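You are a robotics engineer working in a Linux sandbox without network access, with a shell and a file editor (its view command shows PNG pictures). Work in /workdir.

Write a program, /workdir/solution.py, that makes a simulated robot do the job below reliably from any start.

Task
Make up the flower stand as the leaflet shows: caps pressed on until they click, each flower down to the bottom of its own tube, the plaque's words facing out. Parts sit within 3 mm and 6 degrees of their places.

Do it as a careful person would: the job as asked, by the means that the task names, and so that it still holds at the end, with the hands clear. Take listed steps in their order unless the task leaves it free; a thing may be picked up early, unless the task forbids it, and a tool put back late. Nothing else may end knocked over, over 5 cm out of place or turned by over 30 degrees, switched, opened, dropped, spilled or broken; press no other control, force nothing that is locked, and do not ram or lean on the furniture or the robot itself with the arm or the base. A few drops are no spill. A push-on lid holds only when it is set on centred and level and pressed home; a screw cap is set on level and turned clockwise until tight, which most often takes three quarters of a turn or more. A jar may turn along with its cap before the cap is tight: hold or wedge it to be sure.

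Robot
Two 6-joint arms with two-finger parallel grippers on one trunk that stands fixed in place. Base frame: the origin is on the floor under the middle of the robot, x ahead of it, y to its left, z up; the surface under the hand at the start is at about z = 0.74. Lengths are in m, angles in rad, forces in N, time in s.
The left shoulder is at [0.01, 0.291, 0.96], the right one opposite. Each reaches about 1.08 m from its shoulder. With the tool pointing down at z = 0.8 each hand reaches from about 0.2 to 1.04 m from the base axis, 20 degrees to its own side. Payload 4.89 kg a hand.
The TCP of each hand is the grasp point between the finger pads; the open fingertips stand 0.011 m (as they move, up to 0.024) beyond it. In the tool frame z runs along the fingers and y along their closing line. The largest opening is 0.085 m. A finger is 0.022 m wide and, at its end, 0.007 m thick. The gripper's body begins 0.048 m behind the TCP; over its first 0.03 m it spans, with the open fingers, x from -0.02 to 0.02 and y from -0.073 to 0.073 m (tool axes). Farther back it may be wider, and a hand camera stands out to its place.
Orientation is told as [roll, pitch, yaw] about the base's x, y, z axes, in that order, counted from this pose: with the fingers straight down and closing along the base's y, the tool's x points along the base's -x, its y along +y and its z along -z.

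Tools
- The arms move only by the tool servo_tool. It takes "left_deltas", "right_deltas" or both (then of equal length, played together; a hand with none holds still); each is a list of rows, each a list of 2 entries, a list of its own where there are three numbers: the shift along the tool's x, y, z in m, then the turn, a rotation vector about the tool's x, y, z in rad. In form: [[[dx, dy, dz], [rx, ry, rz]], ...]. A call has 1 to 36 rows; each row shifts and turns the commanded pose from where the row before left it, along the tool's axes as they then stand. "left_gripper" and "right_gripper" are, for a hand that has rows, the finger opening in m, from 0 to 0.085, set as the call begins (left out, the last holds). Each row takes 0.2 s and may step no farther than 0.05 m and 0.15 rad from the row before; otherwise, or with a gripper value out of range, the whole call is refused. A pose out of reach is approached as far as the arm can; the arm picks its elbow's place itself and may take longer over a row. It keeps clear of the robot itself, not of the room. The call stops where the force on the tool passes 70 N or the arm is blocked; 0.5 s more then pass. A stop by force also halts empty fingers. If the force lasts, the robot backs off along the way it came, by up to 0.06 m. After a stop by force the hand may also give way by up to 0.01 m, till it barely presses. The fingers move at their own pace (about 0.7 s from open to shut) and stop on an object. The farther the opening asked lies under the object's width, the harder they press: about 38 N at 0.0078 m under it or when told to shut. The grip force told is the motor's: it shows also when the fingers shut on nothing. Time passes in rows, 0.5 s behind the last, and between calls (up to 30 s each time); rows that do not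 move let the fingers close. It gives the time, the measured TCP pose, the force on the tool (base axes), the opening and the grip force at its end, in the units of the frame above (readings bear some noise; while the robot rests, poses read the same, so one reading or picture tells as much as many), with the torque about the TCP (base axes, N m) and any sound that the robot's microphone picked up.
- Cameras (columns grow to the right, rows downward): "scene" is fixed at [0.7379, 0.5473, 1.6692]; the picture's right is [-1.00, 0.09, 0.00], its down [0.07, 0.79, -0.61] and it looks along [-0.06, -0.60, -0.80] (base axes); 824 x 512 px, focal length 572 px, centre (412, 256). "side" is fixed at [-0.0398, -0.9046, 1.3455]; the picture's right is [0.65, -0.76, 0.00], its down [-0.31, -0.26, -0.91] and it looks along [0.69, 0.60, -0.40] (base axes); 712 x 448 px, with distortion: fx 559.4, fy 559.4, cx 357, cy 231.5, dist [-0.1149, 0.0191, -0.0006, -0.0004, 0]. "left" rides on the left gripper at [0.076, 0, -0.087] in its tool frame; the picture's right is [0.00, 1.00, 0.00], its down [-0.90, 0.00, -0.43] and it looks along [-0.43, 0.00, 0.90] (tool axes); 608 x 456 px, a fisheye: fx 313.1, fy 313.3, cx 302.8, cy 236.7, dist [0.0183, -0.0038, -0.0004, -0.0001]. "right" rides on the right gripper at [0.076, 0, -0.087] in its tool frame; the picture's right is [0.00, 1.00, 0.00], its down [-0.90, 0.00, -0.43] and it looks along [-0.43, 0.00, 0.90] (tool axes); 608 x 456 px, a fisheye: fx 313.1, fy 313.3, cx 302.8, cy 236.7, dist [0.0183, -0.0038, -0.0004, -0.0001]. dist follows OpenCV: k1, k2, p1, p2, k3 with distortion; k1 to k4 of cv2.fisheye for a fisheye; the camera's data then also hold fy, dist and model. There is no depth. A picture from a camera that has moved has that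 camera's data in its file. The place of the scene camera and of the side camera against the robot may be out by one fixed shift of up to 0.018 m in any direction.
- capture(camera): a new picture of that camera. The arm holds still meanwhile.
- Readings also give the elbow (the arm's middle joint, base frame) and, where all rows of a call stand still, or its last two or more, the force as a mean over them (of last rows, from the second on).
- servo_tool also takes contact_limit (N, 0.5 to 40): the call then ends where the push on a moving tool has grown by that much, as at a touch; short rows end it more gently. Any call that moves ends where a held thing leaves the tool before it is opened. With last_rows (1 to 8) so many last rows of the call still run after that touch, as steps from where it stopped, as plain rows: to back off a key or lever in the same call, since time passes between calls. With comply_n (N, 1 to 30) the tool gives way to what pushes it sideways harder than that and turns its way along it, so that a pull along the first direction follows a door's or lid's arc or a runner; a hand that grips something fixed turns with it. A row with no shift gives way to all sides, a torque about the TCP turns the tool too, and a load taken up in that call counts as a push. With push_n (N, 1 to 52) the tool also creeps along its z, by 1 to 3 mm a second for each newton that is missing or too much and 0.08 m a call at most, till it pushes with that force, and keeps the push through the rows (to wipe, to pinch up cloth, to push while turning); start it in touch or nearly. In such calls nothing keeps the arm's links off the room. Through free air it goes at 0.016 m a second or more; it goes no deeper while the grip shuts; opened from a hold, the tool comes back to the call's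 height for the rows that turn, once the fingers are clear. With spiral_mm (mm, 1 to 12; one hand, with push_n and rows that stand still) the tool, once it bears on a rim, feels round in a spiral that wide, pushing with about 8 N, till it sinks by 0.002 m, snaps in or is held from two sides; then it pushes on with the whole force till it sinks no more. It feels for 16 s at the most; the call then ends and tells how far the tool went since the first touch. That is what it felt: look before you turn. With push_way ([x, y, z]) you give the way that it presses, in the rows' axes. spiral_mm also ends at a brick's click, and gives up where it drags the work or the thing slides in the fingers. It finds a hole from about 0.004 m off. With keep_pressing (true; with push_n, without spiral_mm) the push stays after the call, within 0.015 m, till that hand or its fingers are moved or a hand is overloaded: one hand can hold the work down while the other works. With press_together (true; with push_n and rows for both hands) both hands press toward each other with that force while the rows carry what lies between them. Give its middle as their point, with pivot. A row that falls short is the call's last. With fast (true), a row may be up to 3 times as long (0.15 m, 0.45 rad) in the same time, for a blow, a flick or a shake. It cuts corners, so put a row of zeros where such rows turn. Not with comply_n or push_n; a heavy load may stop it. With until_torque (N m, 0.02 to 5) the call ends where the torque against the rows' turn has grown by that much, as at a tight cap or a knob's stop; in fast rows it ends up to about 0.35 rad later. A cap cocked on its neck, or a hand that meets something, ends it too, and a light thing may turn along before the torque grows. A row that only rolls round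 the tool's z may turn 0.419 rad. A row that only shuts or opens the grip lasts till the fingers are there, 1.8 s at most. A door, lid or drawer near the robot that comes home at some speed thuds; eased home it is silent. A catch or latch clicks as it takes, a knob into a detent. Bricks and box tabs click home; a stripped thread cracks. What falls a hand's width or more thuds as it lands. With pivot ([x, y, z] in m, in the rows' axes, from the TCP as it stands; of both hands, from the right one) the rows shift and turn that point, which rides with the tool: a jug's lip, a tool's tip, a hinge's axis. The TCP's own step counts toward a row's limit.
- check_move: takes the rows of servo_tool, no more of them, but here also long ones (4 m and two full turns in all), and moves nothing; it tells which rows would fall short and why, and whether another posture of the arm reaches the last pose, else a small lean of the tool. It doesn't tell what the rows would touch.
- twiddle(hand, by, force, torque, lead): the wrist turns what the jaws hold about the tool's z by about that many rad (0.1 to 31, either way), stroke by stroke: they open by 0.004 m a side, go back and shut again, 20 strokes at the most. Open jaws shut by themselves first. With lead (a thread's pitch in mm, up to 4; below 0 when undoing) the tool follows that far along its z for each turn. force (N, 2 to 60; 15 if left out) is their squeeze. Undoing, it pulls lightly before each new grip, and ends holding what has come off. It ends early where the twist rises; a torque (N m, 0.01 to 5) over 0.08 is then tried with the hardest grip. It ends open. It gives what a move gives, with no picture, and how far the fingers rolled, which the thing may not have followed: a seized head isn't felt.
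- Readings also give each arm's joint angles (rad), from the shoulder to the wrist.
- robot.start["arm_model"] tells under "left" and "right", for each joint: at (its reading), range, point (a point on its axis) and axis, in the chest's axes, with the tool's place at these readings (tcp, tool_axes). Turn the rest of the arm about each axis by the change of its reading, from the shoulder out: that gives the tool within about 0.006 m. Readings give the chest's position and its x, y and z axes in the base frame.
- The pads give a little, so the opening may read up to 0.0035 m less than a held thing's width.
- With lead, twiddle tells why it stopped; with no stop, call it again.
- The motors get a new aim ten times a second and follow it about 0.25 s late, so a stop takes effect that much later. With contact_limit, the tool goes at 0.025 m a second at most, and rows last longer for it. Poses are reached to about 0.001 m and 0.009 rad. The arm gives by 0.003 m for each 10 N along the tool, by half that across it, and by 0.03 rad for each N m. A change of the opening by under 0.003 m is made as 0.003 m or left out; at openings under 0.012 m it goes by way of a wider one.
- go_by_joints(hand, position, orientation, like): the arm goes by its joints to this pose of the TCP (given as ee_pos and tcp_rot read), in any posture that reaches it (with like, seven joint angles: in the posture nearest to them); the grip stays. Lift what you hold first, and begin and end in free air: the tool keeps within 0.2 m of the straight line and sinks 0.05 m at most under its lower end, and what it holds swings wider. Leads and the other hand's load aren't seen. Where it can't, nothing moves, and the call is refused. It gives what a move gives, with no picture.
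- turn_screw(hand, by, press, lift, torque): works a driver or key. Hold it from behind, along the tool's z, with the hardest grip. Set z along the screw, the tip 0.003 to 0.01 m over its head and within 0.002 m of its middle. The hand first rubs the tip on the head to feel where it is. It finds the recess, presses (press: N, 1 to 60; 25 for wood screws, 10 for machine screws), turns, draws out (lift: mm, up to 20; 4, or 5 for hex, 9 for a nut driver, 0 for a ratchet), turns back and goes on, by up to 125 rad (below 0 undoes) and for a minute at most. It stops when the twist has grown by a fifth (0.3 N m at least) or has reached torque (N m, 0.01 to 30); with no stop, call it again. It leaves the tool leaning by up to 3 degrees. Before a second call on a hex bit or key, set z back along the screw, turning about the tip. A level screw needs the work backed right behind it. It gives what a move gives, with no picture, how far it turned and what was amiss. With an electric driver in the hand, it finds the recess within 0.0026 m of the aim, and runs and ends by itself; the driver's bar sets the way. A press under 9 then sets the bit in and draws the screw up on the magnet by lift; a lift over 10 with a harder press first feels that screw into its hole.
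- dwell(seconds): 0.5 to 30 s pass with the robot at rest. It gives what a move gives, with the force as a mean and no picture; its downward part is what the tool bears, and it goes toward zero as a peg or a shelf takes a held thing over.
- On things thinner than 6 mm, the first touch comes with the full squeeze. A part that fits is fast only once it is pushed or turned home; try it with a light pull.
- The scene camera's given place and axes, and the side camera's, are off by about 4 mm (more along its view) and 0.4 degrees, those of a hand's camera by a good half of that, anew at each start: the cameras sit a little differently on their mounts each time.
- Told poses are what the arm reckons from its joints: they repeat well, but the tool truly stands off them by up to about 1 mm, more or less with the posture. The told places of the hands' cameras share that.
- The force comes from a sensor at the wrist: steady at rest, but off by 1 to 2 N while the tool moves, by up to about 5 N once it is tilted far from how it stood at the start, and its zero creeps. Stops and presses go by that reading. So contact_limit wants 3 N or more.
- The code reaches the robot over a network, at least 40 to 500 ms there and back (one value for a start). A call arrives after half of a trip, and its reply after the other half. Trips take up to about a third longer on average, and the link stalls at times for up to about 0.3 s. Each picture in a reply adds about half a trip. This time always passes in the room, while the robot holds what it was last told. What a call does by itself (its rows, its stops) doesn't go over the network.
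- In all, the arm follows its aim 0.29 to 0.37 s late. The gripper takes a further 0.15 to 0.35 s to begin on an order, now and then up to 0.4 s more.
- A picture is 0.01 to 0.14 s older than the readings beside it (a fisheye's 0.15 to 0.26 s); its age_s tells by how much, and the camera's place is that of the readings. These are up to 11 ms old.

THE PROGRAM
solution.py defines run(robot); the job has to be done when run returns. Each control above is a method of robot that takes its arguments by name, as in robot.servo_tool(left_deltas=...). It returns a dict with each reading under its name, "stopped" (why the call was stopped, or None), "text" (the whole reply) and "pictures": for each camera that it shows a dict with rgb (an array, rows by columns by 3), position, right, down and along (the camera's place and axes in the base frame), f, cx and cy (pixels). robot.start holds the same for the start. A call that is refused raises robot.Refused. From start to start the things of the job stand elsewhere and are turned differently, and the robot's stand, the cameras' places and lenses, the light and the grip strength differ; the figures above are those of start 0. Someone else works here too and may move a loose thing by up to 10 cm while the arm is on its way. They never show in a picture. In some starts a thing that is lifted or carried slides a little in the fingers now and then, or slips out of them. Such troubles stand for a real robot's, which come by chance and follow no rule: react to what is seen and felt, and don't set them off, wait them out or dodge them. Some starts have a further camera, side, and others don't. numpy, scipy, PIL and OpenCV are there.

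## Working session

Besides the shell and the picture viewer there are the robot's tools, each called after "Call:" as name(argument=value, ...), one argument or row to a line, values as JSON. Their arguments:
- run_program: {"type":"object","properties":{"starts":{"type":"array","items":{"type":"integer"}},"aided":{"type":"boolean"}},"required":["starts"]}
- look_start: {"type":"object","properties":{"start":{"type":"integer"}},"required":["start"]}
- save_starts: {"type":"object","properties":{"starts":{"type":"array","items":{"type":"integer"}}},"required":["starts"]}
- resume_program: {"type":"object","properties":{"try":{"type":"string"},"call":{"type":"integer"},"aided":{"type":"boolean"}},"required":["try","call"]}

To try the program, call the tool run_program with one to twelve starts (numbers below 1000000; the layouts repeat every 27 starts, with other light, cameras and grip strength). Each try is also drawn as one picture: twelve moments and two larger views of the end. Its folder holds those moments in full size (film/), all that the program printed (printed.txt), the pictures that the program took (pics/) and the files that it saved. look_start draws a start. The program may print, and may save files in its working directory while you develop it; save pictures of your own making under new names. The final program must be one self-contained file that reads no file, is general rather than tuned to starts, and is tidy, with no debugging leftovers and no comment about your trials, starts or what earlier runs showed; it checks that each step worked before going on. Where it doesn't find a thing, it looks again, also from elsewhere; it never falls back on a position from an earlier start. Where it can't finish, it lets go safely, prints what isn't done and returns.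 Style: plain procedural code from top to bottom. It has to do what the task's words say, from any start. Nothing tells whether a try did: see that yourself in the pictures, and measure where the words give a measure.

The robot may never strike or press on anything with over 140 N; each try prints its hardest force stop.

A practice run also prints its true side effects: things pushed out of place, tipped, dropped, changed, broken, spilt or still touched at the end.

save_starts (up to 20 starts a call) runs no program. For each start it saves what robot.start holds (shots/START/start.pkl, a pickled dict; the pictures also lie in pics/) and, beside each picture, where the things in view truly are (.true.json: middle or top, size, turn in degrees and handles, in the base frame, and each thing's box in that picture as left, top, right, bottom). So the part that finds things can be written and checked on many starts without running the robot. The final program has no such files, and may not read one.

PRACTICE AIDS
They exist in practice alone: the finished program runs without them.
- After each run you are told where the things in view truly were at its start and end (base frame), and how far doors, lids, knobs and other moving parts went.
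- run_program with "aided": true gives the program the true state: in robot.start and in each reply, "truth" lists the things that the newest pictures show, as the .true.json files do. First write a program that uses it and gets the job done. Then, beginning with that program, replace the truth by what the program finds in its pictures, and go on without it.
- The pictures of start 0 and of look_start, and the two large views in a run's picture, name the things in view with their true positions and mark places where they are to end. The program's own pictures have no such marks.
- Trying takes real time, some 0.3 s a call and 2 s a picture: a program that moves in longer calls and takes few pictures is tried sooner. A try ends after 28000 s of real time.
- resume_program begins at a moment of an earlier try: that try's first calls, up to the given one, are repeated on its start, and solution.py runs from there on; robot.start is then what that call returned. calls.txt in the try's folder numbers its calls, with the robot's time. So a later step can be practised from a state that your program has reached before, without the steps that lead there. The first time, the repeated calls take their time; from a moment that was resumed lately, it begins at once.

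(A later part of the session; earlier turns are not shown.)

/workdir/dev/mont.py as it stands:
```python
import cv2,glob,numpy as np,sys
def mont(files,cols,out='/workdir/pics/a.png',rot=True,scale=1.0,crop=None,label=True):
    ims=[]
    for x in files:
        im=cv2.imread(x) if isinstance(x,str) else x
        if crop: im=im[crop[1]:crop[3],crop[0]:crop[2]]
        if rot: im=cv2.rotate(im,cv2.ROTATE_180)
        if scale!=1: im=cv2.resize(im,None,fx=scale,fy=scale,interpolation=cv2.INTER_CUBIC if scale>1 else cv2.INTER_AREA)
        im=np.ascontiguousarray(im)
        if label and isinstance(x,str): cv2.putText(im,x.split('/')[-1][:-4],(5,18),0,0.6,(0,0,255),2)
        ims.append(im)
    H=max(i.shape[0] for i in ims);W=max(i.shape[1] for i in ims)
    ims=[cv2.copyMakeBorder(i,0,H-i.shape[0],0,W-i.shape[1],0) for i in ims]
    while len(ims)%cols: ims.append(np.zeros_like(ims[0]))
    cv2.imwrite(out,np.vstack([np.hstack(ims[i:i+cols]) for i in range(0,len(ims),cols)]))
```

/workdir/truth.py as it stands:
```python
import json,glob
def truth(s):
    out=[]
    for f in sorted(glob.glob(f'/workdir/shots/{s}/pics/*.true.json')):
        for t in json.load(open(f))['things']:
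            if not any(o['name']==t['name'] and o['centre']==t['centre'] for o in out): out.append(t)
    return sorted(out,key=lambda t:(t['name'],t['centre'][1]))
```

```bash
cd /workdir && cat src/d_survey.py src/e_motion.py
```

```text
# ------------------------------------------------------------------ what stands where

CELL = 0.005
CORNER = np.array([0.2, -0.85, TABLE + CELL / 2])
CELLS = (210, 330, 42)
VOTED = ('paper', 'slate', 'walnut', 'warm', 'glass', 'rubber', 'stem', *FLOWERS)
LEAFLET_SLOPE = 0.515
LEAST_MERIT = {'tube': 0.15, 'post': 0.3, 'holder': 0.3, **dict.fromkeys(FLOWERS, 0.4)}


def cells_round(centre, radius):
    """A slice of the survey's grid round a place, and the places of its cells."""
    low = np.clip((np.asarray(centre[:2]) - radius - CORNER[:2]) // CELL, 0, np.subtract(CELLS[:2], 1)).astype(int)
    high = np.clip((np.asarray(centre[:2]) + radius - CORNER[:2]) // CELL + 1, low + 1, CELLS[:2]).astype(int)
    cut = np.s_[low[0]:high[0], low[1]:high[1], 0:CELLS[2]]
    return cut, (np.moveaxis(np.mgrid[cut], 0, -1) * CELL + CORNER).astype(np.float32)


def carve(view, radius):
    """Marks the cells that this view shows to be empty: a colour tells how high its thing can be at the most."""
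    ceiling = np.full(view['colours'].shape, 255, np.uint8)
    for colour, millimetres in (('warm', 62), ('grey', 0), ('table', 0)):
        ceiling[colour_mask(view, colour) > 0] = millimetres
    ceiling = cv2.dilate(cv2.medianBlur(ceiling, 3), np.ones((5, 5)))
    cut, cells = cells_round(camera_pose(view)[:3, 3], radius)
    uv = project(view, cells)
    S['empty'][cut] |= 255 - sample(255 - ceiling, uv, False) < (cells[..., 2] - TABLE) * 1000
    return cut, uv


def tally(views):
    """For each cell and colour, the share of the views that show the colour there."""
    S['empty'] = np.zeros(CELLS, bool)
    seen, votes = np.zeros(CELLS, np.uint8), {colour: np.zeros(CELLS, np.uint8) for colour in VOTED}
    for view in views:
        cut, uv = carve(view, 0.45)
        thick = cv2.dilate(colour_mask(view, 'stem'), np.ones((3, 3))) * np.uint16(BIT['stem'])
        colours = sample(view['colours'] | thick, uv, False)
        seen[cut] += colours & BIT['usable'] > 0
        for colour in VOTED:
            votes[colour][cut] += colours & BIT[colour] > 0
    weight, doubt = np.float32(seen > 1) / (seen + 1), np.where(S['empty'], np.float32(0.3), np.float32(1))
    S['votes'] = {colour: count * weight * (1 if colour in ('paper', 'slate') else doubt) for colour, count in votes.items()}
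    S['seen'] = seen


def votes_at(colour, points):
    return ndimage.map_coordinates(S['votes'][colour], np.moveaxis((points - CORNER) / CELL, -1, 0), order=1, mode='nearest')


def forget(kind, T, margin=0.006):
    """Takes a part that is accounted for out of the votes."""
    cut, cells = cells_round(T[:3, 3], 0.26)
    votes = S['votes'][SHAPES[kind]['colour']][cut]
    live = votes > 0
    votes[live] *= box_distance(apply(inv(T), cells[live]), SHAPES[kind]['boxes']) > margin


def pattern(kind):
    """Points of a part where its colour is to be, and where not, with their weights."""
    model, dice = SHAPES[kind], np.random.default_rng(0)
    boxes, colour = model['boxes'], model['colour']
    low, high = boxes[:, 0].min(0), boxes[:, 1].max(0)
    if kind in FLOWERS:
        stem = np.linspace(0.004, boxes[0, 1, 2], 30)[:, None] * UP
        aside = stem + 0.014 * np.tile([EX, EY, -EX, -EY, unit(EX + EY)], (6, 1))
        return [('stem', stem, 1.0), ('stem', aside, -1.0), (kind, boxes[2].mean(0) + dice.normal(0, 0.007, (20, 3)), 1.0)]
    if kind == 'leaflet':
        (rest, height), = resting_poses(kind)
        foot = dice.uniform((-0.24, -0.1, CELL / 2), (0.24, 0.02, CELL / 2), (400, 3))
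        covered = (np.abs(foot[:, 0]) < 0.21) & (foot[:, 1] > -0.07)
        foot = apply(inv(shift(z=height) @ rest), foot)
        return [(colour, foot[covered], 1.0), (colour, foot[~covered], -1.0)]
    inside = dice.permutation(box_points(boxes, 0.004 if norm(high - low) < 0.2 else 0.008, False))[:90]
    around = dice.uniform(low - 0.014, high + 0.014, (3000, 3))
    return [(colour, inside, 1.0), (colour, around[box_distance(around, boxes) > 0.006][:150], -0.8)]


def resting_poses(kind):
    """The ways in which a part may rest: each a turn, and the heights of its origin over the table."""
    side, edge, level = turn(y=np.pi / 2), turn(x=np.pi / 2), np.eye(4)
    ways = {'base': [(level, 0.024)], 'holder': [(level, 0.032)], 'leaflet': [(turn(x=-LEAFLET_SLOPE), 0.139)],
            'rail': [(level, 0.006), (edge, 0.024)], 'post': [(level, 0.0405), (side, 0.009), (edge, 0.024)],
            'plaque': [(edge, 0.0015)], 'tube': [(level, 0.0655), (side, 0.0125)], 'cap': [(level, 0.007), (side, 0.0155)]}
    return ways[kind]


def search(kind, rest, height, dice):
    """The pose, near one way of resting, at which the votes fit a part best, and how well."""
    terms = pattern(kind)
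    votes = S['votes'][terms[-1][0]]
    if kind not in FLOWERS:
        level = int(np.clip((height + (rest[2, :3] @ terms[0][1].mean(0))) / CELL, 0, 12))
        votes = votes[:, :, level:level + 1]
    cells = np.argwhere(votes > max(0.15, 0.4 * votes.max()))
    if not len(cells):
        return 0.0, rest
    count = 3000
    spots = cells[dice.integers(len(cells), size=count)] * CELL + CORNER
    if kind in FLOWERS:
        turns = Rotation.from_euler('yz', np.c_[dice.choice([1.2, 1.45, 1.45, 1.6, 2.0, 2.5, 3.0], count), dice.uniform(0, 6.3, count)]).as_matrix()
        spots -= turns @ terms[-1][1].mean(0)
    else:
        turns = Rotation.from_euler('z', dice.uniform(0, 6.3, count)).as_matrix() @ rest[:3, :3]
        spots[:, 2] = TABLE + height
    pivot = terms[-1][1].mean(0)
    size = np.ptp(terms[0][1], axis=0).max()
    tilt = 1.0 if kind in FLOWERS else 0.0
    for spread in np.geomspace(0.012, 0.0015, 8):
        score = sum(weight * votes_at(colour, np.einsum('nij,kj->nki', turns, points) + spots[:, None]).mean(1)
                    for colour, points, weight in terms)
        order = np.argsort(-score)[:25]
        best = score[order[0]], frame(spots[order[0]], turns[order[0], :, 2], turns[order[0], :, 1])
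        order = np.tile(order, 16)
        noise = dice.normal(0, spread, (len(order), 6)) * [1, 1, tilt, tilt / size, tilt / size, 1.5 / size]
        noise[:25] = 0
        spots, turns = spots[order] + turns[order] @ pivot + noise[:, :3], Rotation.from_rotvec(noise[:, 3:]).as_matrix() @ turns[order]
        spots -= turns @ pivot
    return best


def nearest_views(views, place, count=5):
    views = [view for view in views if shows(view, 'usable', place)]
    return sorted(views, key=lambda view: norm(camera_pose(view)[:3, 3] - place))[:count]


def freedom(kind, distance, turning):
    """How far a fit may move a part. Heavy things stay level, and a round part is not turned about its own axis."""
    if kind in ('base', 'holder'):
        return [distance, distance, 0.0003, 0.0005, 0.0005, turning]
    return [distance] * 3 + [turning, turning, 1e-6 if SHAPES[kind]['barrel'] else turning]


def hole_brightness(base, views):
    """How bright the pictures are where a base at this pose would have its holes."""
    points = apply(base, [(x + dx, ROW + dy, 0) for x in SOCKETS for dx in (-0.004, 0.004) for dy in (0.004, 0.008)])
    return np.mean([sample(view['light'], project(view, points)).mean() for view in views])


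def solids_of(things):
    return [(thing['T'], SHAPES[thing['kind']]['boxes']) for thing in things if thing['kind'] != 'tube']


def find(kind, views):
    """The likeliest pose of a part that is not yet accounted for, or None."""
    dice, found = np.random.default_rng(0), []
    for rest, height in [(np.eye(4), 0.0)] * 2 if kind in FLOWERS else resting_poses(kind):
        score, T = search(kind, rest, height, dice)
        near = nearest_views(views, apply(T, SHAPES[kind]['boxes'][0].mean(0)))
        if score > 0.08 and near:
            if kind == 'base':
                T = min((T, T @ turn(z=np.pi)), key=lambda B: hole_brightness(B, near))
            T, support = fit(kind, T, near, freedom(kind, 0.005, 0.1), (10, 6, 4), (2, 1.5), solids_of(S['things']))
            found.append((score * support, T))
    merit, T = max(found, key=lambda item: item[0], default=(0.0, None))
    return T if merit > LEAST_MERIT.get(kind, 0.2) else None


def level_frame(kind, T):
    """The pose, for a round part turned about its own axis so that its y is level."""
    if not SHAPES[kind]['barrel']:
        return T
    return frame(T[:3, 3], T[:3, 2], np.cross(UP, T[:3, 2]) if abs(T[2, 2]) < 0.95 else EY)


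def account_for(kind, T, slot=None):
    """Enters a thing in the list; from now on its model stands for it among the obstacles."""
    thing = dict(kind=kind, T=level_frame(kind, T), slot=slot)
    S['things'].append(thing)
    forget(kind, T)
    cut, cells = cells_round(T[:3, 3], 0.26)
    footprint = cKDTree(apply(T, SHAPES[kind]['skin'])[:, :2])
    S['empty'][cut] |= (footprint.query(cells[:, :, 0, :2], distance_upper_bound=0.009)[0] < 1)[..., None]
    return thing


def loose(kind):
    return [thing for thing in S['things'] if thing['kind'] == kind and thing['slot'] is None]


def in_slot(slot):
    return next((thing for thing in S['things'] if thing['slot'] == slot), None)


def base_pose():
    return loose('base')[0]['T']


def seat(slot):
    return base_pose() @ shift(*SLOTS[slot][1])


def drop_from_list(thing):
    S['things'] = [other for other in S['things'] if other is not thing]


# ------------------------------------------------------------------ moving

def reading(hand, name):
    return S['reading'][hand + '_' + name]


def measured(hand):
    T = shift(*reading(hand, 'ee_pos'))
    T[:3, :3] = Rotation.from_euler('xyz', reading(hand, 'tcp_rot')).as_matrix()
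    return T @ DOWNWARD


def opening(hand):
    return min(WIDE, max(0.0, reading(hand, 'gripper_width')))


def steps(A, B, step=0.045, turning=0.13):
    D = inv(A) @ B
    move = np.r_[D[:3, 3], rotvec(D)]
    count = max(1, math.ceil(max(norm(move[:3]) / step, norm(move[3:]) / turning) - 1e-6))
    return [A @ small(move * k / count) for k in range(1, count + 1)]


def sweep(hand, A, B):
    """Poses from A to B that turn the wrist the way round that stays within its range."""
    first, last = arm_solution(hand, A)[0][5], arm_solution(hand, B)[0][5]
    distance, lean = norm(B[:3, 3] - A[:3, 3]), rotvec(swing(A[:3, 2], B[:3, 2]))
    count = max(1, math.ceil(max(distance / 0.04, (norm(lean) + abs(last - first) + 2.5 * distance) / 0.14)))
    path = [A]
    for share in np.arange(1, count + 1) / count:
        T = placed(turn(*lean * share) @ A, A[:3, 3] + (B[:3, 3] - A[:3, 3]) * share)
        T = T @ turn(z=wrap(first + (last - first) * share - arm_solution(hand, T)[0][5]))
        path += steps(path[-1], T, 0.048, 0.145)
    return path[1:]


def play(paths, grips=None, **options):
    """Moves the hands along their paths. Tells whether a touch that was asked for ended the move."""
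    length = max(len(path) for path in paths.values())
    for first in range(0, length, 36):
        call, before = {}, dict(S['aim'])
        for hand, path in paths.items():
            call[hand + '_deltas'] = []
            for k in range(first, min(first + 36, length)):
                goal = path[min(k, len(path) - 1)]
                D = inv(S['aim'][hand]) @ goal
                call[hand + '_deltas'].append([D[:3, 3].tolist(), rotvec(D).tolist()])
                S['aim'][hand] = goal
            if grips and hand in grips:
                call[hand + '_gripper'] = float(grips[hand])
        try:
            S['reading'] = S['robot'].servo_tool(**call, **options)
        except S['robot'].Refused as refusal:
            S['aim'] = before
            raise Trouble('a move was refused: %s' % refusal)
        stopped = S['reading']['stopped'] or ''
        if 'as much as was asked' in stopped:
            for hand in paths:
                way = unit(S['aim'][hand][:3, 3] - before[hand][:3, 3])
                S['aim'][hand] = shift(*way * (way @ (measured(hand) - before[hand])[:3, 3])) @ before[hand]
            return True
        if 'spiral_mm' in options and 'left the tool' not in stopped:
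            S['aim'].update({hand: measured(hand) if stopped else placed(before[hand], measured(hand)[:3, 3]) for hand in paths})
        elif stopped:
            S['aim'].update({hand: measured(hand) for hand in paths})
            raise Trouble(stopped.split(';')[0])
    return False


def move(hand, path):
    """Follows a path through free air, and makes up for what the hand misses its end by."""
    goal = path[-1]
    for _ in range(3):
        play({hand: path + [goal]})
        distance, twist = apart(goal, measured(hand))
        if distance < 0.003 and twist < 0.014:
            return
        print('  short', round(distance * 1000, 1), round(twist * 1000), reading(hand, 'force'))
        if norm(reading(hand, 'force')) > 9:
            raise Trouble('the %s hand met something' % hand)
        S['aim'][hand] = measured(hand)
        path = steps(S['aim'][hand], goal, 0.02)
    if distance > 0.005 or twist > 0.04:
        raise Trouble('the %s hand fell short of its aim' % hand)


def straight(hand, T, step=0.045):
    move(hand, steps(S['aim'][hand], T, step))


def feel(hand, way, limit, step=0.004):
    """Moves by the vector way until the push has grown by limit; tells whether it did."""
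    return play({hand: steps(S['aim'][hand], shift(*way) @ S['aim'][hand], step)}, contact_limit=limit)


def set_grip(hand, width):
    play({hand: [S['aim'][hand]]}, {hand: width})


def settle(hand, T, spots, tolerance):
    """Goes to T, and again until the tool's points spots are within tolerance of their places sideways."""
    path = steps(S['aim'][hand], T, 0.02)
    for _ in range(8):
        play({hand: path + [T]})
        miss = norm((apply(T, spots) - apply(measured(hand), spots))[..., :2]).max()
        if miss < tolerance:
            return
        D = inv(T) @ measured(hand)
        S['aim'][hand] = T @ small(np.r_[D[:3, 3], rotvec(D)] * (0.25 if miss < 0.0008 else 0.8))
        path = [shift(0.002, 0.002, 0.002) @ T @ turn(0.013, 0.013, 0.013), T]


# ------------------------------------------------------------------ keeping clear

def gather_obstacles(leave_out=None):
    """Collects points on all that stands on the table."""
    height = np.logical_and.accumulate(~S['empty'] & (S['seen'] > 1), axis=2).sum(2)
    level = np.arange(CELLS[2])
    skin = (level < height[..., None]) & (level >= ndimage.minimum_filter(height, 3)[..., None] - 1)
    points = [np.argwhere(skin) * CELL + CORNER]
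    points += [apply(thing['T'], SHAPES[thing['kind']]['skin']) for thing in S['things'] if thing is not leave_out]
    S['obstacles'] = cKDTree(np.vstack(points))


def solid_gap(T, boxes):
    """The gap between posed boxes and the obstacles, up to 3 cm."""
    low, high = boxes[:, 0].min(0), boxes[:, 1].max(0)
    tree = S['obstacles']
    near = apply(inv(T), tree.data[tree.query_ball_point(apply(T, (low + high) / 2), norm(high - low) / 2 + 0.03)])
    near = near[((near > low - 0.03) & (near < high + 0.03)).all(1)]
    return min(0.03, box_distance(near, boxes).min()) if len(near) else 0.03


def lowest(T, boxes):
    return T[2, 3] + (boxes * T[2, :3]).min(1).sum(1).min()


def robot_solids(hand, T):
    """The hand at a pose, and what it holds."""
    solids = [(T, hand_boxes(opening(hand)))]
    if S['held'][hand]:
        solids.append((T @ S['held'][hand]['in_hand'], SHAPES[S['held'][hand]['kind']]['boxes']))
    return solids


def arm_gap(hand, T):
    """The gap between the arm's links and the table or the things on it."""
    points = arm_points(hand, T)
    return min(S['obstacles'].query(points, distance_upper_bound=0.12)[0].min(), points[:, 2].min() - TABLE) - 0.075


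def arms_gap(hand, T):
    """The gap between this arm at T and the other arm as it stands."""
    other = OTHER[hand]
    mine, theirs = arm_points(hand, T), arm_points(other, S['aim'][other])
    gap = norm(mine[:, None] - theirs).min() - 0.15
    if norm(T[:3, 3] - S['aim'][other][:3, 3]) < 0.55:
        my_solids, their_solids = robot_solids(hand, T), robot_solids(other, S['aim'][other])
        skin = np.vstack([apply(P, box_points(boxes, 0.03)) for P, boxes in their_solids])
        for solids, points, radius in ((my_solids, theirs, 0.07), (their_solids, mine, 0.07), (my_solids, skin, 0.02)):
            gap = min([gap] + [box_distance(apply(inv(P), points), boxes).min() - radius for P, boxes in solids])
    return gap


def room_gap(hand, T):
    """The gap between the arm at T, with its load, and all else but the other arm."""
    return min([arm_gap(hand, T)] + [min(solid_gap(P, boxes), lowest(P, boxes) - TABLE) for P, boxes in robot_solids(hand, T)])


def raised(hand, T, z):
    """The pose at height z or more, drawn back towards the shoulder as far as the arm's reach needs."""
    T = at_height(T, max(z, T[2, 3]))
    back = unit((np.array([0.06, 0.42 * SIDE[hand], 0.0]) - T[:3, 3]) * (1, 1, 0))
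    for _ in range(30):
        if arm_solution(hand, T)[1] > 0.015:
            break
        T = shift(*0.01 * back) @ T
    return T


def ways_out(hand, T):
    """Poses from which the hand may rise: where it is, drawn back along its fingers, or away from the other hand."""
    away = unit((T - S['aim'][OTHER[hand]])[:3, 3] * (1, 1, 0))
    return [T, T @ shift(z=-0.08), shift(*0.09 * away + 0.02 * UP) @ T]


def route(hand, B):
    """A clear path to B, or None: up, across and down, no higher than need be."""
    A, margin = S['aim'][hand], 0.015
    leaving, arriving = (min(room_gap(hand, T), margin) - 0.003 for T in (A, B))
    close = min(arms_gap(hand, A), arms_gap(hand, B), 0.0) - 0.006
    verdicts = {}

    def leg(P, Q, least):
        key = P.tobytes() + Q.tobytes()
        if key not in verdicts:
            path = sweep(hand, P, Q) if apart(P, Q)[1] > 0.01 else steps(P, Q, 0.03)
            clear = all(ease(hand, T) > -0.1 and room_gap(hand, T) >= least and arms_gap(hand, T) >= close for T in path)
            verdicts[key] = path if clear else None
        return verdicts[key]

    heights = max(A[2, 3], B[2, 3]) + np.array([0.0, 0.03, 0.06, 0.1, 0.15, 0.2, 0.26])
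    for detour, start, end, z in itertools.product((0.0, 0.12), ways_out(hand, A), ways_out(hand, B),
                                                   [min(A[2, 3], B[2, 3]), *heights[heights < 1.26]]):
        high = [raised(hand, start, z), raised(hand, end, z)]
        if detour:
            high[1:1] = [shift(-detour, detour * SIDE[hand], 0) @ T for T in high]
        corners, path = [A, start, *high, end, B], []
        for P, Q, least in zip(corners, corners[1:], [leaving] * 2 + [margin - 0.003] * (len(high) - 1) + [arriving] * 2):
            part = leg(P, Q, least) if sum(apart(P, Q)) > 1e-5 else []
            if part is None:
                break
            path += part
        else:
            return path
    return None


def travel(hand, T):
    path = route(hand, T)
    if path is None:
        park(OTHER[hand])
        path = route(hand, T)
    if path is None:
        raise Trouble('no clear way for the %s hand' % hand)
    move(hand, path or [T])


def park(hand, other_too=True):
    """Takes a hand to its resting place, high on its own side; if need be the other hand goes first."""
    T = tool_pose((0.36, 0.5 * SIDE[hand], 1.07))
    if apart(S['aim'][hand], T)[0] < 0.01:
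        return
    path = route(hand, T)
    if path is None and other_too:
        park(OTHER[hand], False)
        path = route(hand, T)
    if path is None:
        feel(hand, (raised(hand, S['aim'][hand], S['aim'][hand][2, 3] + 0.06) - S['aim'][hand])[:3, 3], 8)
        path = route(hand, T)
    if path is None:
        raise Trouble('no clear way back for the %s hand' % hand)
    move(hand, path)


# ------------------------------------------------------------------ looking

def look(hand):
    """Takes a picture with a hand's camera."""
    picture = S['robot'].capture(camera=hand)['pictures'][hand]
    tool = frame(picture['position'], picture['along'], picture['down']) @ inv(MOUNT)
    S['offsets'][hand].append(measured(hand)[:3, 3] - tool[:3, 3])
    tool = shift(*np.mean(S['offsets'][hand], 0)) @ tool
    other = OTHER[hand]
    return make_view(hand, picture, tool, [(tool, hand_boxes(opening(hand))[:-1]), (measured(other), hand_boxes(opening(other)))])


def viewpoint(hand, target, rate, distances):
    """The best clear tool pose that has the target in the free part of the picture. rate(eye) gives an eye's cost."""
    choices = []
    aside = MOUNT @ turn(x=0.15)
    for distance, rise, bearing in itertools.product(distances, (0.55, 0.75, 0.95, 1.15), np.arange(18) * np.pi / 9):
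        sight = -np.array([math.cos(rise) * math.cos(bearing), math.cos(rise) * math.sin(bearing), math.sin(rise)])
        eye = target - distance * sight
        cost = rate(eye)
        for roll in np.arange(8) * np.pi / 4:
            T = frame(eye, sight, UP) @ turn(z=roll) @ inv(aside)
            lean = angle(T[:3, 2], -UP)
            if lean < 1.0:
                choices.append((cost + 0.3 * lean ** 2 + 0.03 * apart(T, S['aim'][hand])[1], T))
    for _, T in sorted(choices, key=lambda choice: choice[0]):
        if ease(hand, T) > 0.3 and arms_gap(hand, T) > 0.015 and room_gap(hand, T) > 0.018:
            path = route(hand, T)
            if path is not None:
                return path + [T]
    return None
```

```bash
cd /workdir && cat src/f_stock.py src/g_plan.py; cat dev/off.py
```

```text
# ------------------------------------------------------------------ taking stock

def sweep_table():
    """Pictures of the whole table from both hands."""
    for hand in HANDS:
        if S['things']:
            park(hand)
        set_grip(hand, WIDE)
    spots = [(0.44, 0.47, 0.0), (0.65, 0.49, 0.0), (0.84, 0.48, 0.1), (0.81, 0.17, 0.1), (0.63, 0.16, 0.0), (0.44, 0.16, 0.0)]
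    views = []
    for x, y, lean in spots:
        goals = {hand: tool_pose((x, y * SIDE[hand], 1.07), 0.0, lean) for hand in HANDS}
        play({hand: sweep(hand, S['aim'][hand], T) + [T] for hand, T in goals.items()})
        views += [look(hand) for hand in HANDS]
    return views


def words_seen(T, views):
    """How plainly the red words show on the plaque's front at this pose."""
    face = apply(T, box_points(np.array([box((0, -0.0015, 0), (0.056, 0, 0.02))]), 0.001))
    best = 0.0
    for view in views:
        sight = camera_pose(view)[:3, 3] - T[:3, 3]
        if -unit(sight) @ T[:3, 1] > 0.3 and shows(view, 'usable', face).all():
            red, green, blue = np.log(sample(view['light'], project(view, face)) + 0.01).T
            best = max(best, np.ptp(np.percentile(red + blue - 2 * green, (30, 95))))
    return best


def take_stock(views):
    """Lists the base, the parts on it and the loose parts."""
    S['things'] = []
    tally(views)
    for kind in ('base', 'leaflet'):
        T = find(kind, views)
        if T is not None:
            account_for(kind, T)
    if not loose('base'):
        gather_obstacles()
        raise Trouble('the base was not found')
    for slot in S['done']:
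        account_for(SLOTS[slot][0], seat(slot), slot)
    for kind in ('rail', 'post', 'plaque', 'tube', 'cap', *FLOWERS):
        for _ in range(sum(entry[0] == kind and slot not in S['done'] for slot, entry in enumerate(SLOTS))):
            T = find('holder', views) if kind == 'plaque' else None
            if T is not None:
                account_for('block', T)
                T = max((T, T @ turn(z=np.pi)), key=lambda P: words_seen(P, views))
            else:
                T = find(kind, views)
            if T is not None:
                account_for(kind, T)
    print('  stock', [t['kind'] for t in S['things'] if t['slot'] is None])
    gather_obstacles()


def views_of_base(hand):
    """Pictures of the base from nearby, with the wrist turned three ways."""
    views = []
    park(OTHER[hand])
    for yaw in (-1.6, 0.0, 1.6):
        poses = [tool_pose(base_pose()[:3, 3] + (-back, 0.02 * SIDE[hand], up), yaw)
                 for up in (0.16, 0.2, 0.26) for back in (0.0, 0.04, 0.08)]
        T = next((T for T in poses if ease(hand, T) > 0.2 and room_gap(hand, T) > 0.018), None)
        if T is not None:
            travel(hand, T)
            views.append(look(hand))
    return views


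def survey():
    """Looks the table over and lists what is on it. The first time, it also finds how the cameras sit."""
    views = sweep_table()
    take_stock(views)
    if not S['calibrated']:
        views += views_of_base('left') + views_of_base('right')
        calibrate(views, base_pose())
        S['calibrated'] = True
        take_stock(views)


def shift_stand(base):
    """Takes the base, and all that is fitted to it, to be at a new pose."""
    change = base @ inv(base_pose())
    for thing in S['things']:
        if thing['kind'] == 'base' or thing['slot'] is not None:
            thing['T'] = change @ thing['T']


def find_base_again(hand):
    """Looks for the base round its last place with one hand, while the other holds a part."""
    views, known = [], (S['empty'], S['seen'])
    for dx, dy in ((-0.08, -0.1), (0.04, -0.1), (0.04, 0.1), (-0.08, 0.1)):
        T = raised(hand, tool_pose(base_pose()[:3, 3] + (dx, dy, 0)), 1.06)
        path = route(hand, T) if arms_gap(hand, T) > 0 else None
        if path:
            move(hand, path)
            views.append(look(hand))
    tally(views)
    base = find('base', views)
    S['empty'], S['seen'] = known
    if base is None:
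        raise Trouble('the base was not found')
    shift_stand(base)
    gather_obstacles()


# ------------------------------------------------------------------ choosing a hold

def pinch(kind, width):
    """The opening at which the fingers come to rest on a part; a cap gives."""
    return 0.018 if kind == 'cap' else width


def pinches(kind):
    """Where a part may be pinched: the closing direction, the width, the place, how far the fingertips pass it,
    the tool's angles to the part's axis in degrees, and a cost."""
    if kind in FLOWERS:
        stem, neck, _, width = FLOWERS[kind]
        ways = [(EY, 0.005, z * UP, 0.008, range(45, 160, 15), 0.2 + 3 * (stem - z)) for z in (0.02, 0.05, 0.08, 0.11)]
        for lean in range(50, 80, 5):
            slope, half = math.tan(math.radians(90 - lean)), 0.012 / math.sin(math.radians(lean))
            highest = min(neck - half - slope * width / 2, stem - half)
            ways += [(EY, 0.005, (highest - back) * UP, 0.008, [lean], 0.0) for back in (0.0, 0.012, 0.026)]
        return ways
    return {'post': [(EX, 0.018, 0.014 * UP, 0.012, range(-90, 91, 15), 0.0), (EY, 0.048, 0.012 * UP, 0.012, range(-90, 91, 15), 0.15)],
            'plaque': [(EY, 0.003, 0.015 * UP, 0.011, range(-30, 31, 10), 0.0)],
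            'rail': [(EY, 0.048, x * EX, 0.0045, range(-30, 31, 10), 8 * x) for x in (0.0, 0.031, 0.062)],
            'tube': [(EY, 0.025, 0.044 * UP, 0.011, range(-60, 61, 15), 0.0), (EY, 0.025, 0.02 * UP, 0.008, range(45, 140, 15), 0.2),
                     (EY, 0.025, -0.02 * UP, 0.008, range(45, 140, 15), 0.2)],
            'cap': [(EY, 0.031, 0 * UP, 0.0055, range(-180, 180, 15), 0.0)]}[kind]


def holds(kind):
    """Ways to hold a part: the tool's pose in the part's frame, the width between the fingers, and a cost."""
    out = []
    for (closing, width, place, depth, leans, cost), side in itertools.product(pinches(kind), (1, -1)):
        palm = hand_boxes(width)[[2, 3, 6, 7, 8, 9, 10]]
        for lean in np.radians(leans):
            G = frame(place, -turn(*closing * lean)[:3, 2], side * closing) @ shift(z=depth - fingertip(pinch(kind, width)))
            if box_distance(apply(inv(G), SHAPES[kind]['skin']), palm).min() > 0.0015:
                out.append((G, width, cost))
    return out


def between_pads(thing, T, width):
    """Whether the pads, short of their rims, would close on the thing with the tool at T."""
    tip = fingertip(pinch(thing['kind'], width))
    space = np.array([[(-0.009, -width / 2 - 0.001, tip - 0.03), (0.009, width / 2 + 0.001, tip - 0.003)]])
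    return box_distance(apply(inv(T) @ thing['T'], SHAPES[thing['kind']]['skin']), space).min() < 0


def ranked(hand, poses, steepest):
    """The poses that the arm reaches, each with a cost, the cheapest first."""
    out = []
    for T in poses[-poses[:, 2, 2] > math.cos(steepest)]:
        comfort = ease(hand, T)
        if comfort > 0.05:
            out.append((angle(T[:3, 2], -UP) ** 2 + 0.5 * (1 - comfort) ** 2 + 0.02 * abs(arm_solution(hand, T)[0][5]), T))
    return sorted(out, key=lambda item: item[0])


def clearest(hand, choices, openings, rise):
    """The best of the ranked poses once the room round the open fingers counts: cost, pose and opening."""
    best = (np.inf, None, None)
    for cost, T in choices:
        if cost >= best[0]:
            break
        if ease(hand, shift(z=rise) @ T) <= 0 or arm_gap(hand, T) < 0.002:
            continue
        for width in np.minimum(openings, WIDE):
            boxes = hand_boxes(width)
            gap = min(solid_gap(T, boxes), lowest(T, boxes[8:]) - TABLE - 0.005)
            total = cost + 0.6 * max(0.0, 1 - gap / 0.012) ** 2 + 0.1 * (width < openings[0])
            if gap > 0.0015 and total < best[0] and all(solid_gap(shift(z=z) @ T, boxes) > 0.0015 for z in (rise / 2, rise)):
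                best = (total, T, width)
    return best


def free_places(kind):
    """Poses in which a part may be laid down where the table is clear and in easy reach."""
    spots = np.array([(x, y, TABLE + 0.01) for x in np.arange(0.38, 0.8, 0.03) for y in np.arange(-0.5, 0.5, 0.03)])
    room = S['obstacles'].query(spots)[0]
    merit = np.minimum(room, 0.15) - 0.1 * np.abs(spots[:, 0] - 0.55) - 0.05 * np.abs(spots[:, 1])
    middle, poses = SHAPES[kind]['skin'].mean(0) * (kind not in FLOWERS) + 0.1 * UP * (kind in FLOWERS), []
    for _ in range(4):
        spot = spots[np.argmax(merit)]
        merit[norm(spots - spot) < 0.16] = -1
        for (rest, height), yaw in itertools.product(laying_poses(kind), np.arange(8) * np.pi / 4):
            T = turn(z=yaw) @ rest
            T = placed(T, np.r_[spot[:2] - apply(T, middle)[:2], TABLE + height])
            if solid_gap(T, SHAPES[kind]['boxes']) > 0.015:
                poses.append(T)
    return np.array(poses).reshape(-1, 4, 4)


def laying_poses(kind):
    """The ways in which a part is laid down. A cap that is let go on its rim, well tilted, drops the right way up."""
    if kind in FLOWERS:
        _, neck, length, width = FLOWERS[kind]
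        return [(turn(y=np.pi / 2 - width / (neck + length)), 0.003)]
    if kind == 'cap':
        return [(np.eye(4), 0.007), (turn(y=0.7), 0.016)]
    return resting_poses(kind)[{'post': np.s_[1:2], 'tube': np.s_[1:]}.get(kind, np.s_[:1])]


def shortfall(kind, G):
    """How far over its seat a part must be let go for the fingers to clear the cap; a flower slides down the rest."""
    return max(0.0, FLOWER_DEPTH + 0.003 - lowest(G, hand_boxes(0.005)[[0, 4]])) if kind in FLOWERS else 0.0


def puts_for(hand, kind, G, slot, places):
    """The ranked tool poses that bring a part, held by G, into its slot, or else to one of the places."""
    alike = np.array(SHAPES[kind]['alike'])
    if slot is None:
        return ranked(hand, (places[:, None] @ alike @ G).reshape(-1, 4, 4), 1.25 if kind == 'cap' else 1.0)
    short = shortfall(kind, G)
    return [(cost + 25 * short, T) for cost, T in ranked(hand, shift(z=short) @ seat(slot) @ alike @ G, 1.4) if short < 0.055]


def best_put(hand, kind, puts, width, slot):
    if slot is None:
        puts = [(cost, T) for cost, T in puts if lowest(T, hand_boxes(pinch(kind, width))[[0, 4]]) > TABLE - 0.003]
    return clearest(hand, puts, [width + 0.012], 0.03 if slot is None else SLOTS[slot][2] + 0.02)[:2]


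def plan_move(thing, slot, hands=HANDS):
    """The best hand and hold for taking a thing into a slot, or with no slot to a free place; None if there is none."""
    kind, alike = thing['kind'], np.array(SHAPES[thing['kind']]['alike'])
    gather_obstacles()
    places = free_places(kind) if slot is None else None
    gather_obstacles(thing)
    options = []
    for G, width, cost in holds(kind):
        tips = hand_boxes(pinch(kind, width))[[0, 4]]
        poses = [shift(z=max(0.0, TABLE + 0.0015 - lowest(T, tips))) @ T for T in thing['T'] @ alike @ G if T[2, 2] < -0.3]
        poses = np.array([T for T in poses if between_pads(thing, T, width)]).reshape(-1, 4, 4)
        for hand in hands:
            picks = ranked(hand, poses, 1.2)
            puts = puts_for(hand, kind, G, slot, places) if picks else []
            if puts:
                options.append((cost + picks[0][0] + puts[0][0], cost, hand, width, picks, puts))
    best = None
    for bound, cost, hand, width, picks, puts in sorted(options, key=lambda option: option[0]):
        if best and bound >= best['cost']:
            break
        pick_cost, pick, wide = clearest(hand, picks, [width + 0.024, width + 0.014], 0.05)
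        cost += pick_cost + (best_put(hand, kind, puts, width, slot)[0] if pick is not None else 0.0)
        if cost < (best['cost'] if best else np.inf):
            best = dict(cost=cost, hand=hand, pick=pick, width=width, opening=wide)
    gather_obstacles()
    return best


def plan_put(hand, slot):
    """The tool pose that brings the held part into a slot, or with no slot to a free place; None if there is none."""
    kind, in_hand, width = (S['held'][hand][key] for key in ('kind', 'in_hand', 'width'))
    puts = puts_for(hand, kind, inv(in_hand), slot, free_places(kind) if slot is None else None)
    return best_put(hand, kind, puts, width, slot)[1]
import sys,glob,pickle,time,json; sys.path.insert(0,'/workdir'); sys.path.insert(0,'/workdir/dev')
for _f in sorted(glob.glob('/workdir/src/*.py')): exec(compile(open(_f).read(),_f,'exec'),globals())
from truth import truth
from mont import mont
np.set_printoptions(suppress=True,precision=2,linewidth=200)
def told(c):
    return frame(c['position'],c['along'],c['down'])
def reset():
    S.clear(); S['mount']={h:np.eye(4) for h in HANDS}; S['tints']={h:[] for h in HANDS}
def logviews(run):
    reset(); LOG,tr=pickle.load(open(run+'/log.pkl','rb'))
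    f=[x for x in sorted(glob.glob(run+'/pics/*.png')) if '/000' not in x]; V=[]
    off={h:np.mean([l['tcp'][:3,3]-(told(l['cam'])@inv(MOUNT))[:3,3] for l in LOG if l['hand']==h],0) for h in HANDS}
    for l,x in zip(LOG,f):
        l['cam']['rgb']=cv2.imread(x)[:,:,::-1].copy(); T=shift(*off[l['hand']])@told(l['cam'])@inv(MOUNT)
        v=make_view(l['hand'],l['cam'],T,[(T,hand_boxes(0.085)[:-1])]); v['tag']=l['tag']; V.append(v)
    return V
def fileview(x,w=0.085):
    c=json.load(open(x[:-4]+'.json')); c['rgb']=cv2.imread(x)[:,:,::-1].copy(); T=told(c)@inv(MOUNT)
    return make_view('left' if 'left' in x else 'right',c,T,[(T,hand_boxes(w)[:-1])])
PAL={'grey':(170,150,150),'table':(200,200,200),'paper':(255,255,255),'slate':(200,120,60),'warm':(60,180,230),'walnut':(20,50,110),'glass':(200,255,150),'rubber':(0,160,0),'stem':(0,255,0),'rose':(0,100,255),'daisy':(255,0,200),'gerbera':(120,0,255),'carnation':(0,220,180)}
def labels(v):
    im=np.zeros_like(v['rgb']); im[colour_mask(v,'usable')>0]=(90,90,90)
    for n,c in PAL.items(): im[colour_mask(v,n)>0]=c
    return im
def bgr(v): return np.ascontiguousarray(v['rgb'][:,:,::-1])
def overlay(v,items,zoom=3,size=160,centre=None,solids=()):
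    im=cv2.resize((255*(bgr(v)/255.)**0.75).astype(np.uint8),None,fx=zoom,fy=zoom,interpolation=cv2.INTER_CUBIC)
    for kind,T in items:
        r=find_edges(v,SHAPES[kind],T,1.5,False,solids)
        if not len(r): continue
        for p,ok in zip(project(v,r[:,:3]),np.abs(r[:,6])<r[:,7]): cv2.circle(im,tuple(((p+.5)*zoom-.5).round().astype(int).tolist()),1,(0,255,255) if ok else (0,0,255),-1)
    if size is None: return im
    c=project(v,np.array(items[0][1][:3,3] if centre is None else centre,float))*zoom
    return cv2.getRectSubPix(im,(int(size*zoom),int(size*zoom)),tuple(map(float,c)))
class Run:
    def __init__(s,run):
        s.run=glob.glob('/workdir/runs/'+run+'*')[0]; s.log=pickle.load(open(s.run+'/log.pkl','rb')); s.cache={}
        s.files=sorted([x for x in glob.glob(s.run+'/pics/*.png') if not x.split('/')[-1].startswith('000_')],key=lambda x:int(x.split('/')[-1].split('_')[0])); reset(); S['mount']=s.log['state']['mount']
    def view(s,i,tool=None):
        if i not in s.cache:
            l=s.log['views'][i]; S['tints'][l['hand']]=list(l['tints'])
            s.cache[i]=make_view(l['hand'],dict(l['cam'],rgb=cv2.imread(s.files[i])[:,:,::-1].copy()),l['tool'],l['solids']); s.cache[i]['id']=i
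        return s.cache[i] if tool is None else dict(s.cache[i],tool=tool)
    def fits(s,line,kind=None): return [f for f in s.log['fits'] if f['line']==line and kind in(None,f['kind'])]
    def views(s,f): S['mount']=dict(f['mount']); return [s.view(*a) for a in f['views']]
    def show(s,f,zoom=2,size=240,key='T',centre=None):
        return [overlay(v,[(f['kind'],f[key])],zoom,size,centre,f['solids']) for v in s.views(f)]
    def state(s,call=None):
        d=s.log['state'] if call is None else s.log['snaps'][call]; S.update(d); n=np.prod(CELLS); S['empty']=np.unpackbits(d['empty'])[:n].reshape(CELLS)>0; S['seen']=np.unpackbits(d['seen'])[:n].reshape(CELLS)*2; gather_obstacles()
```

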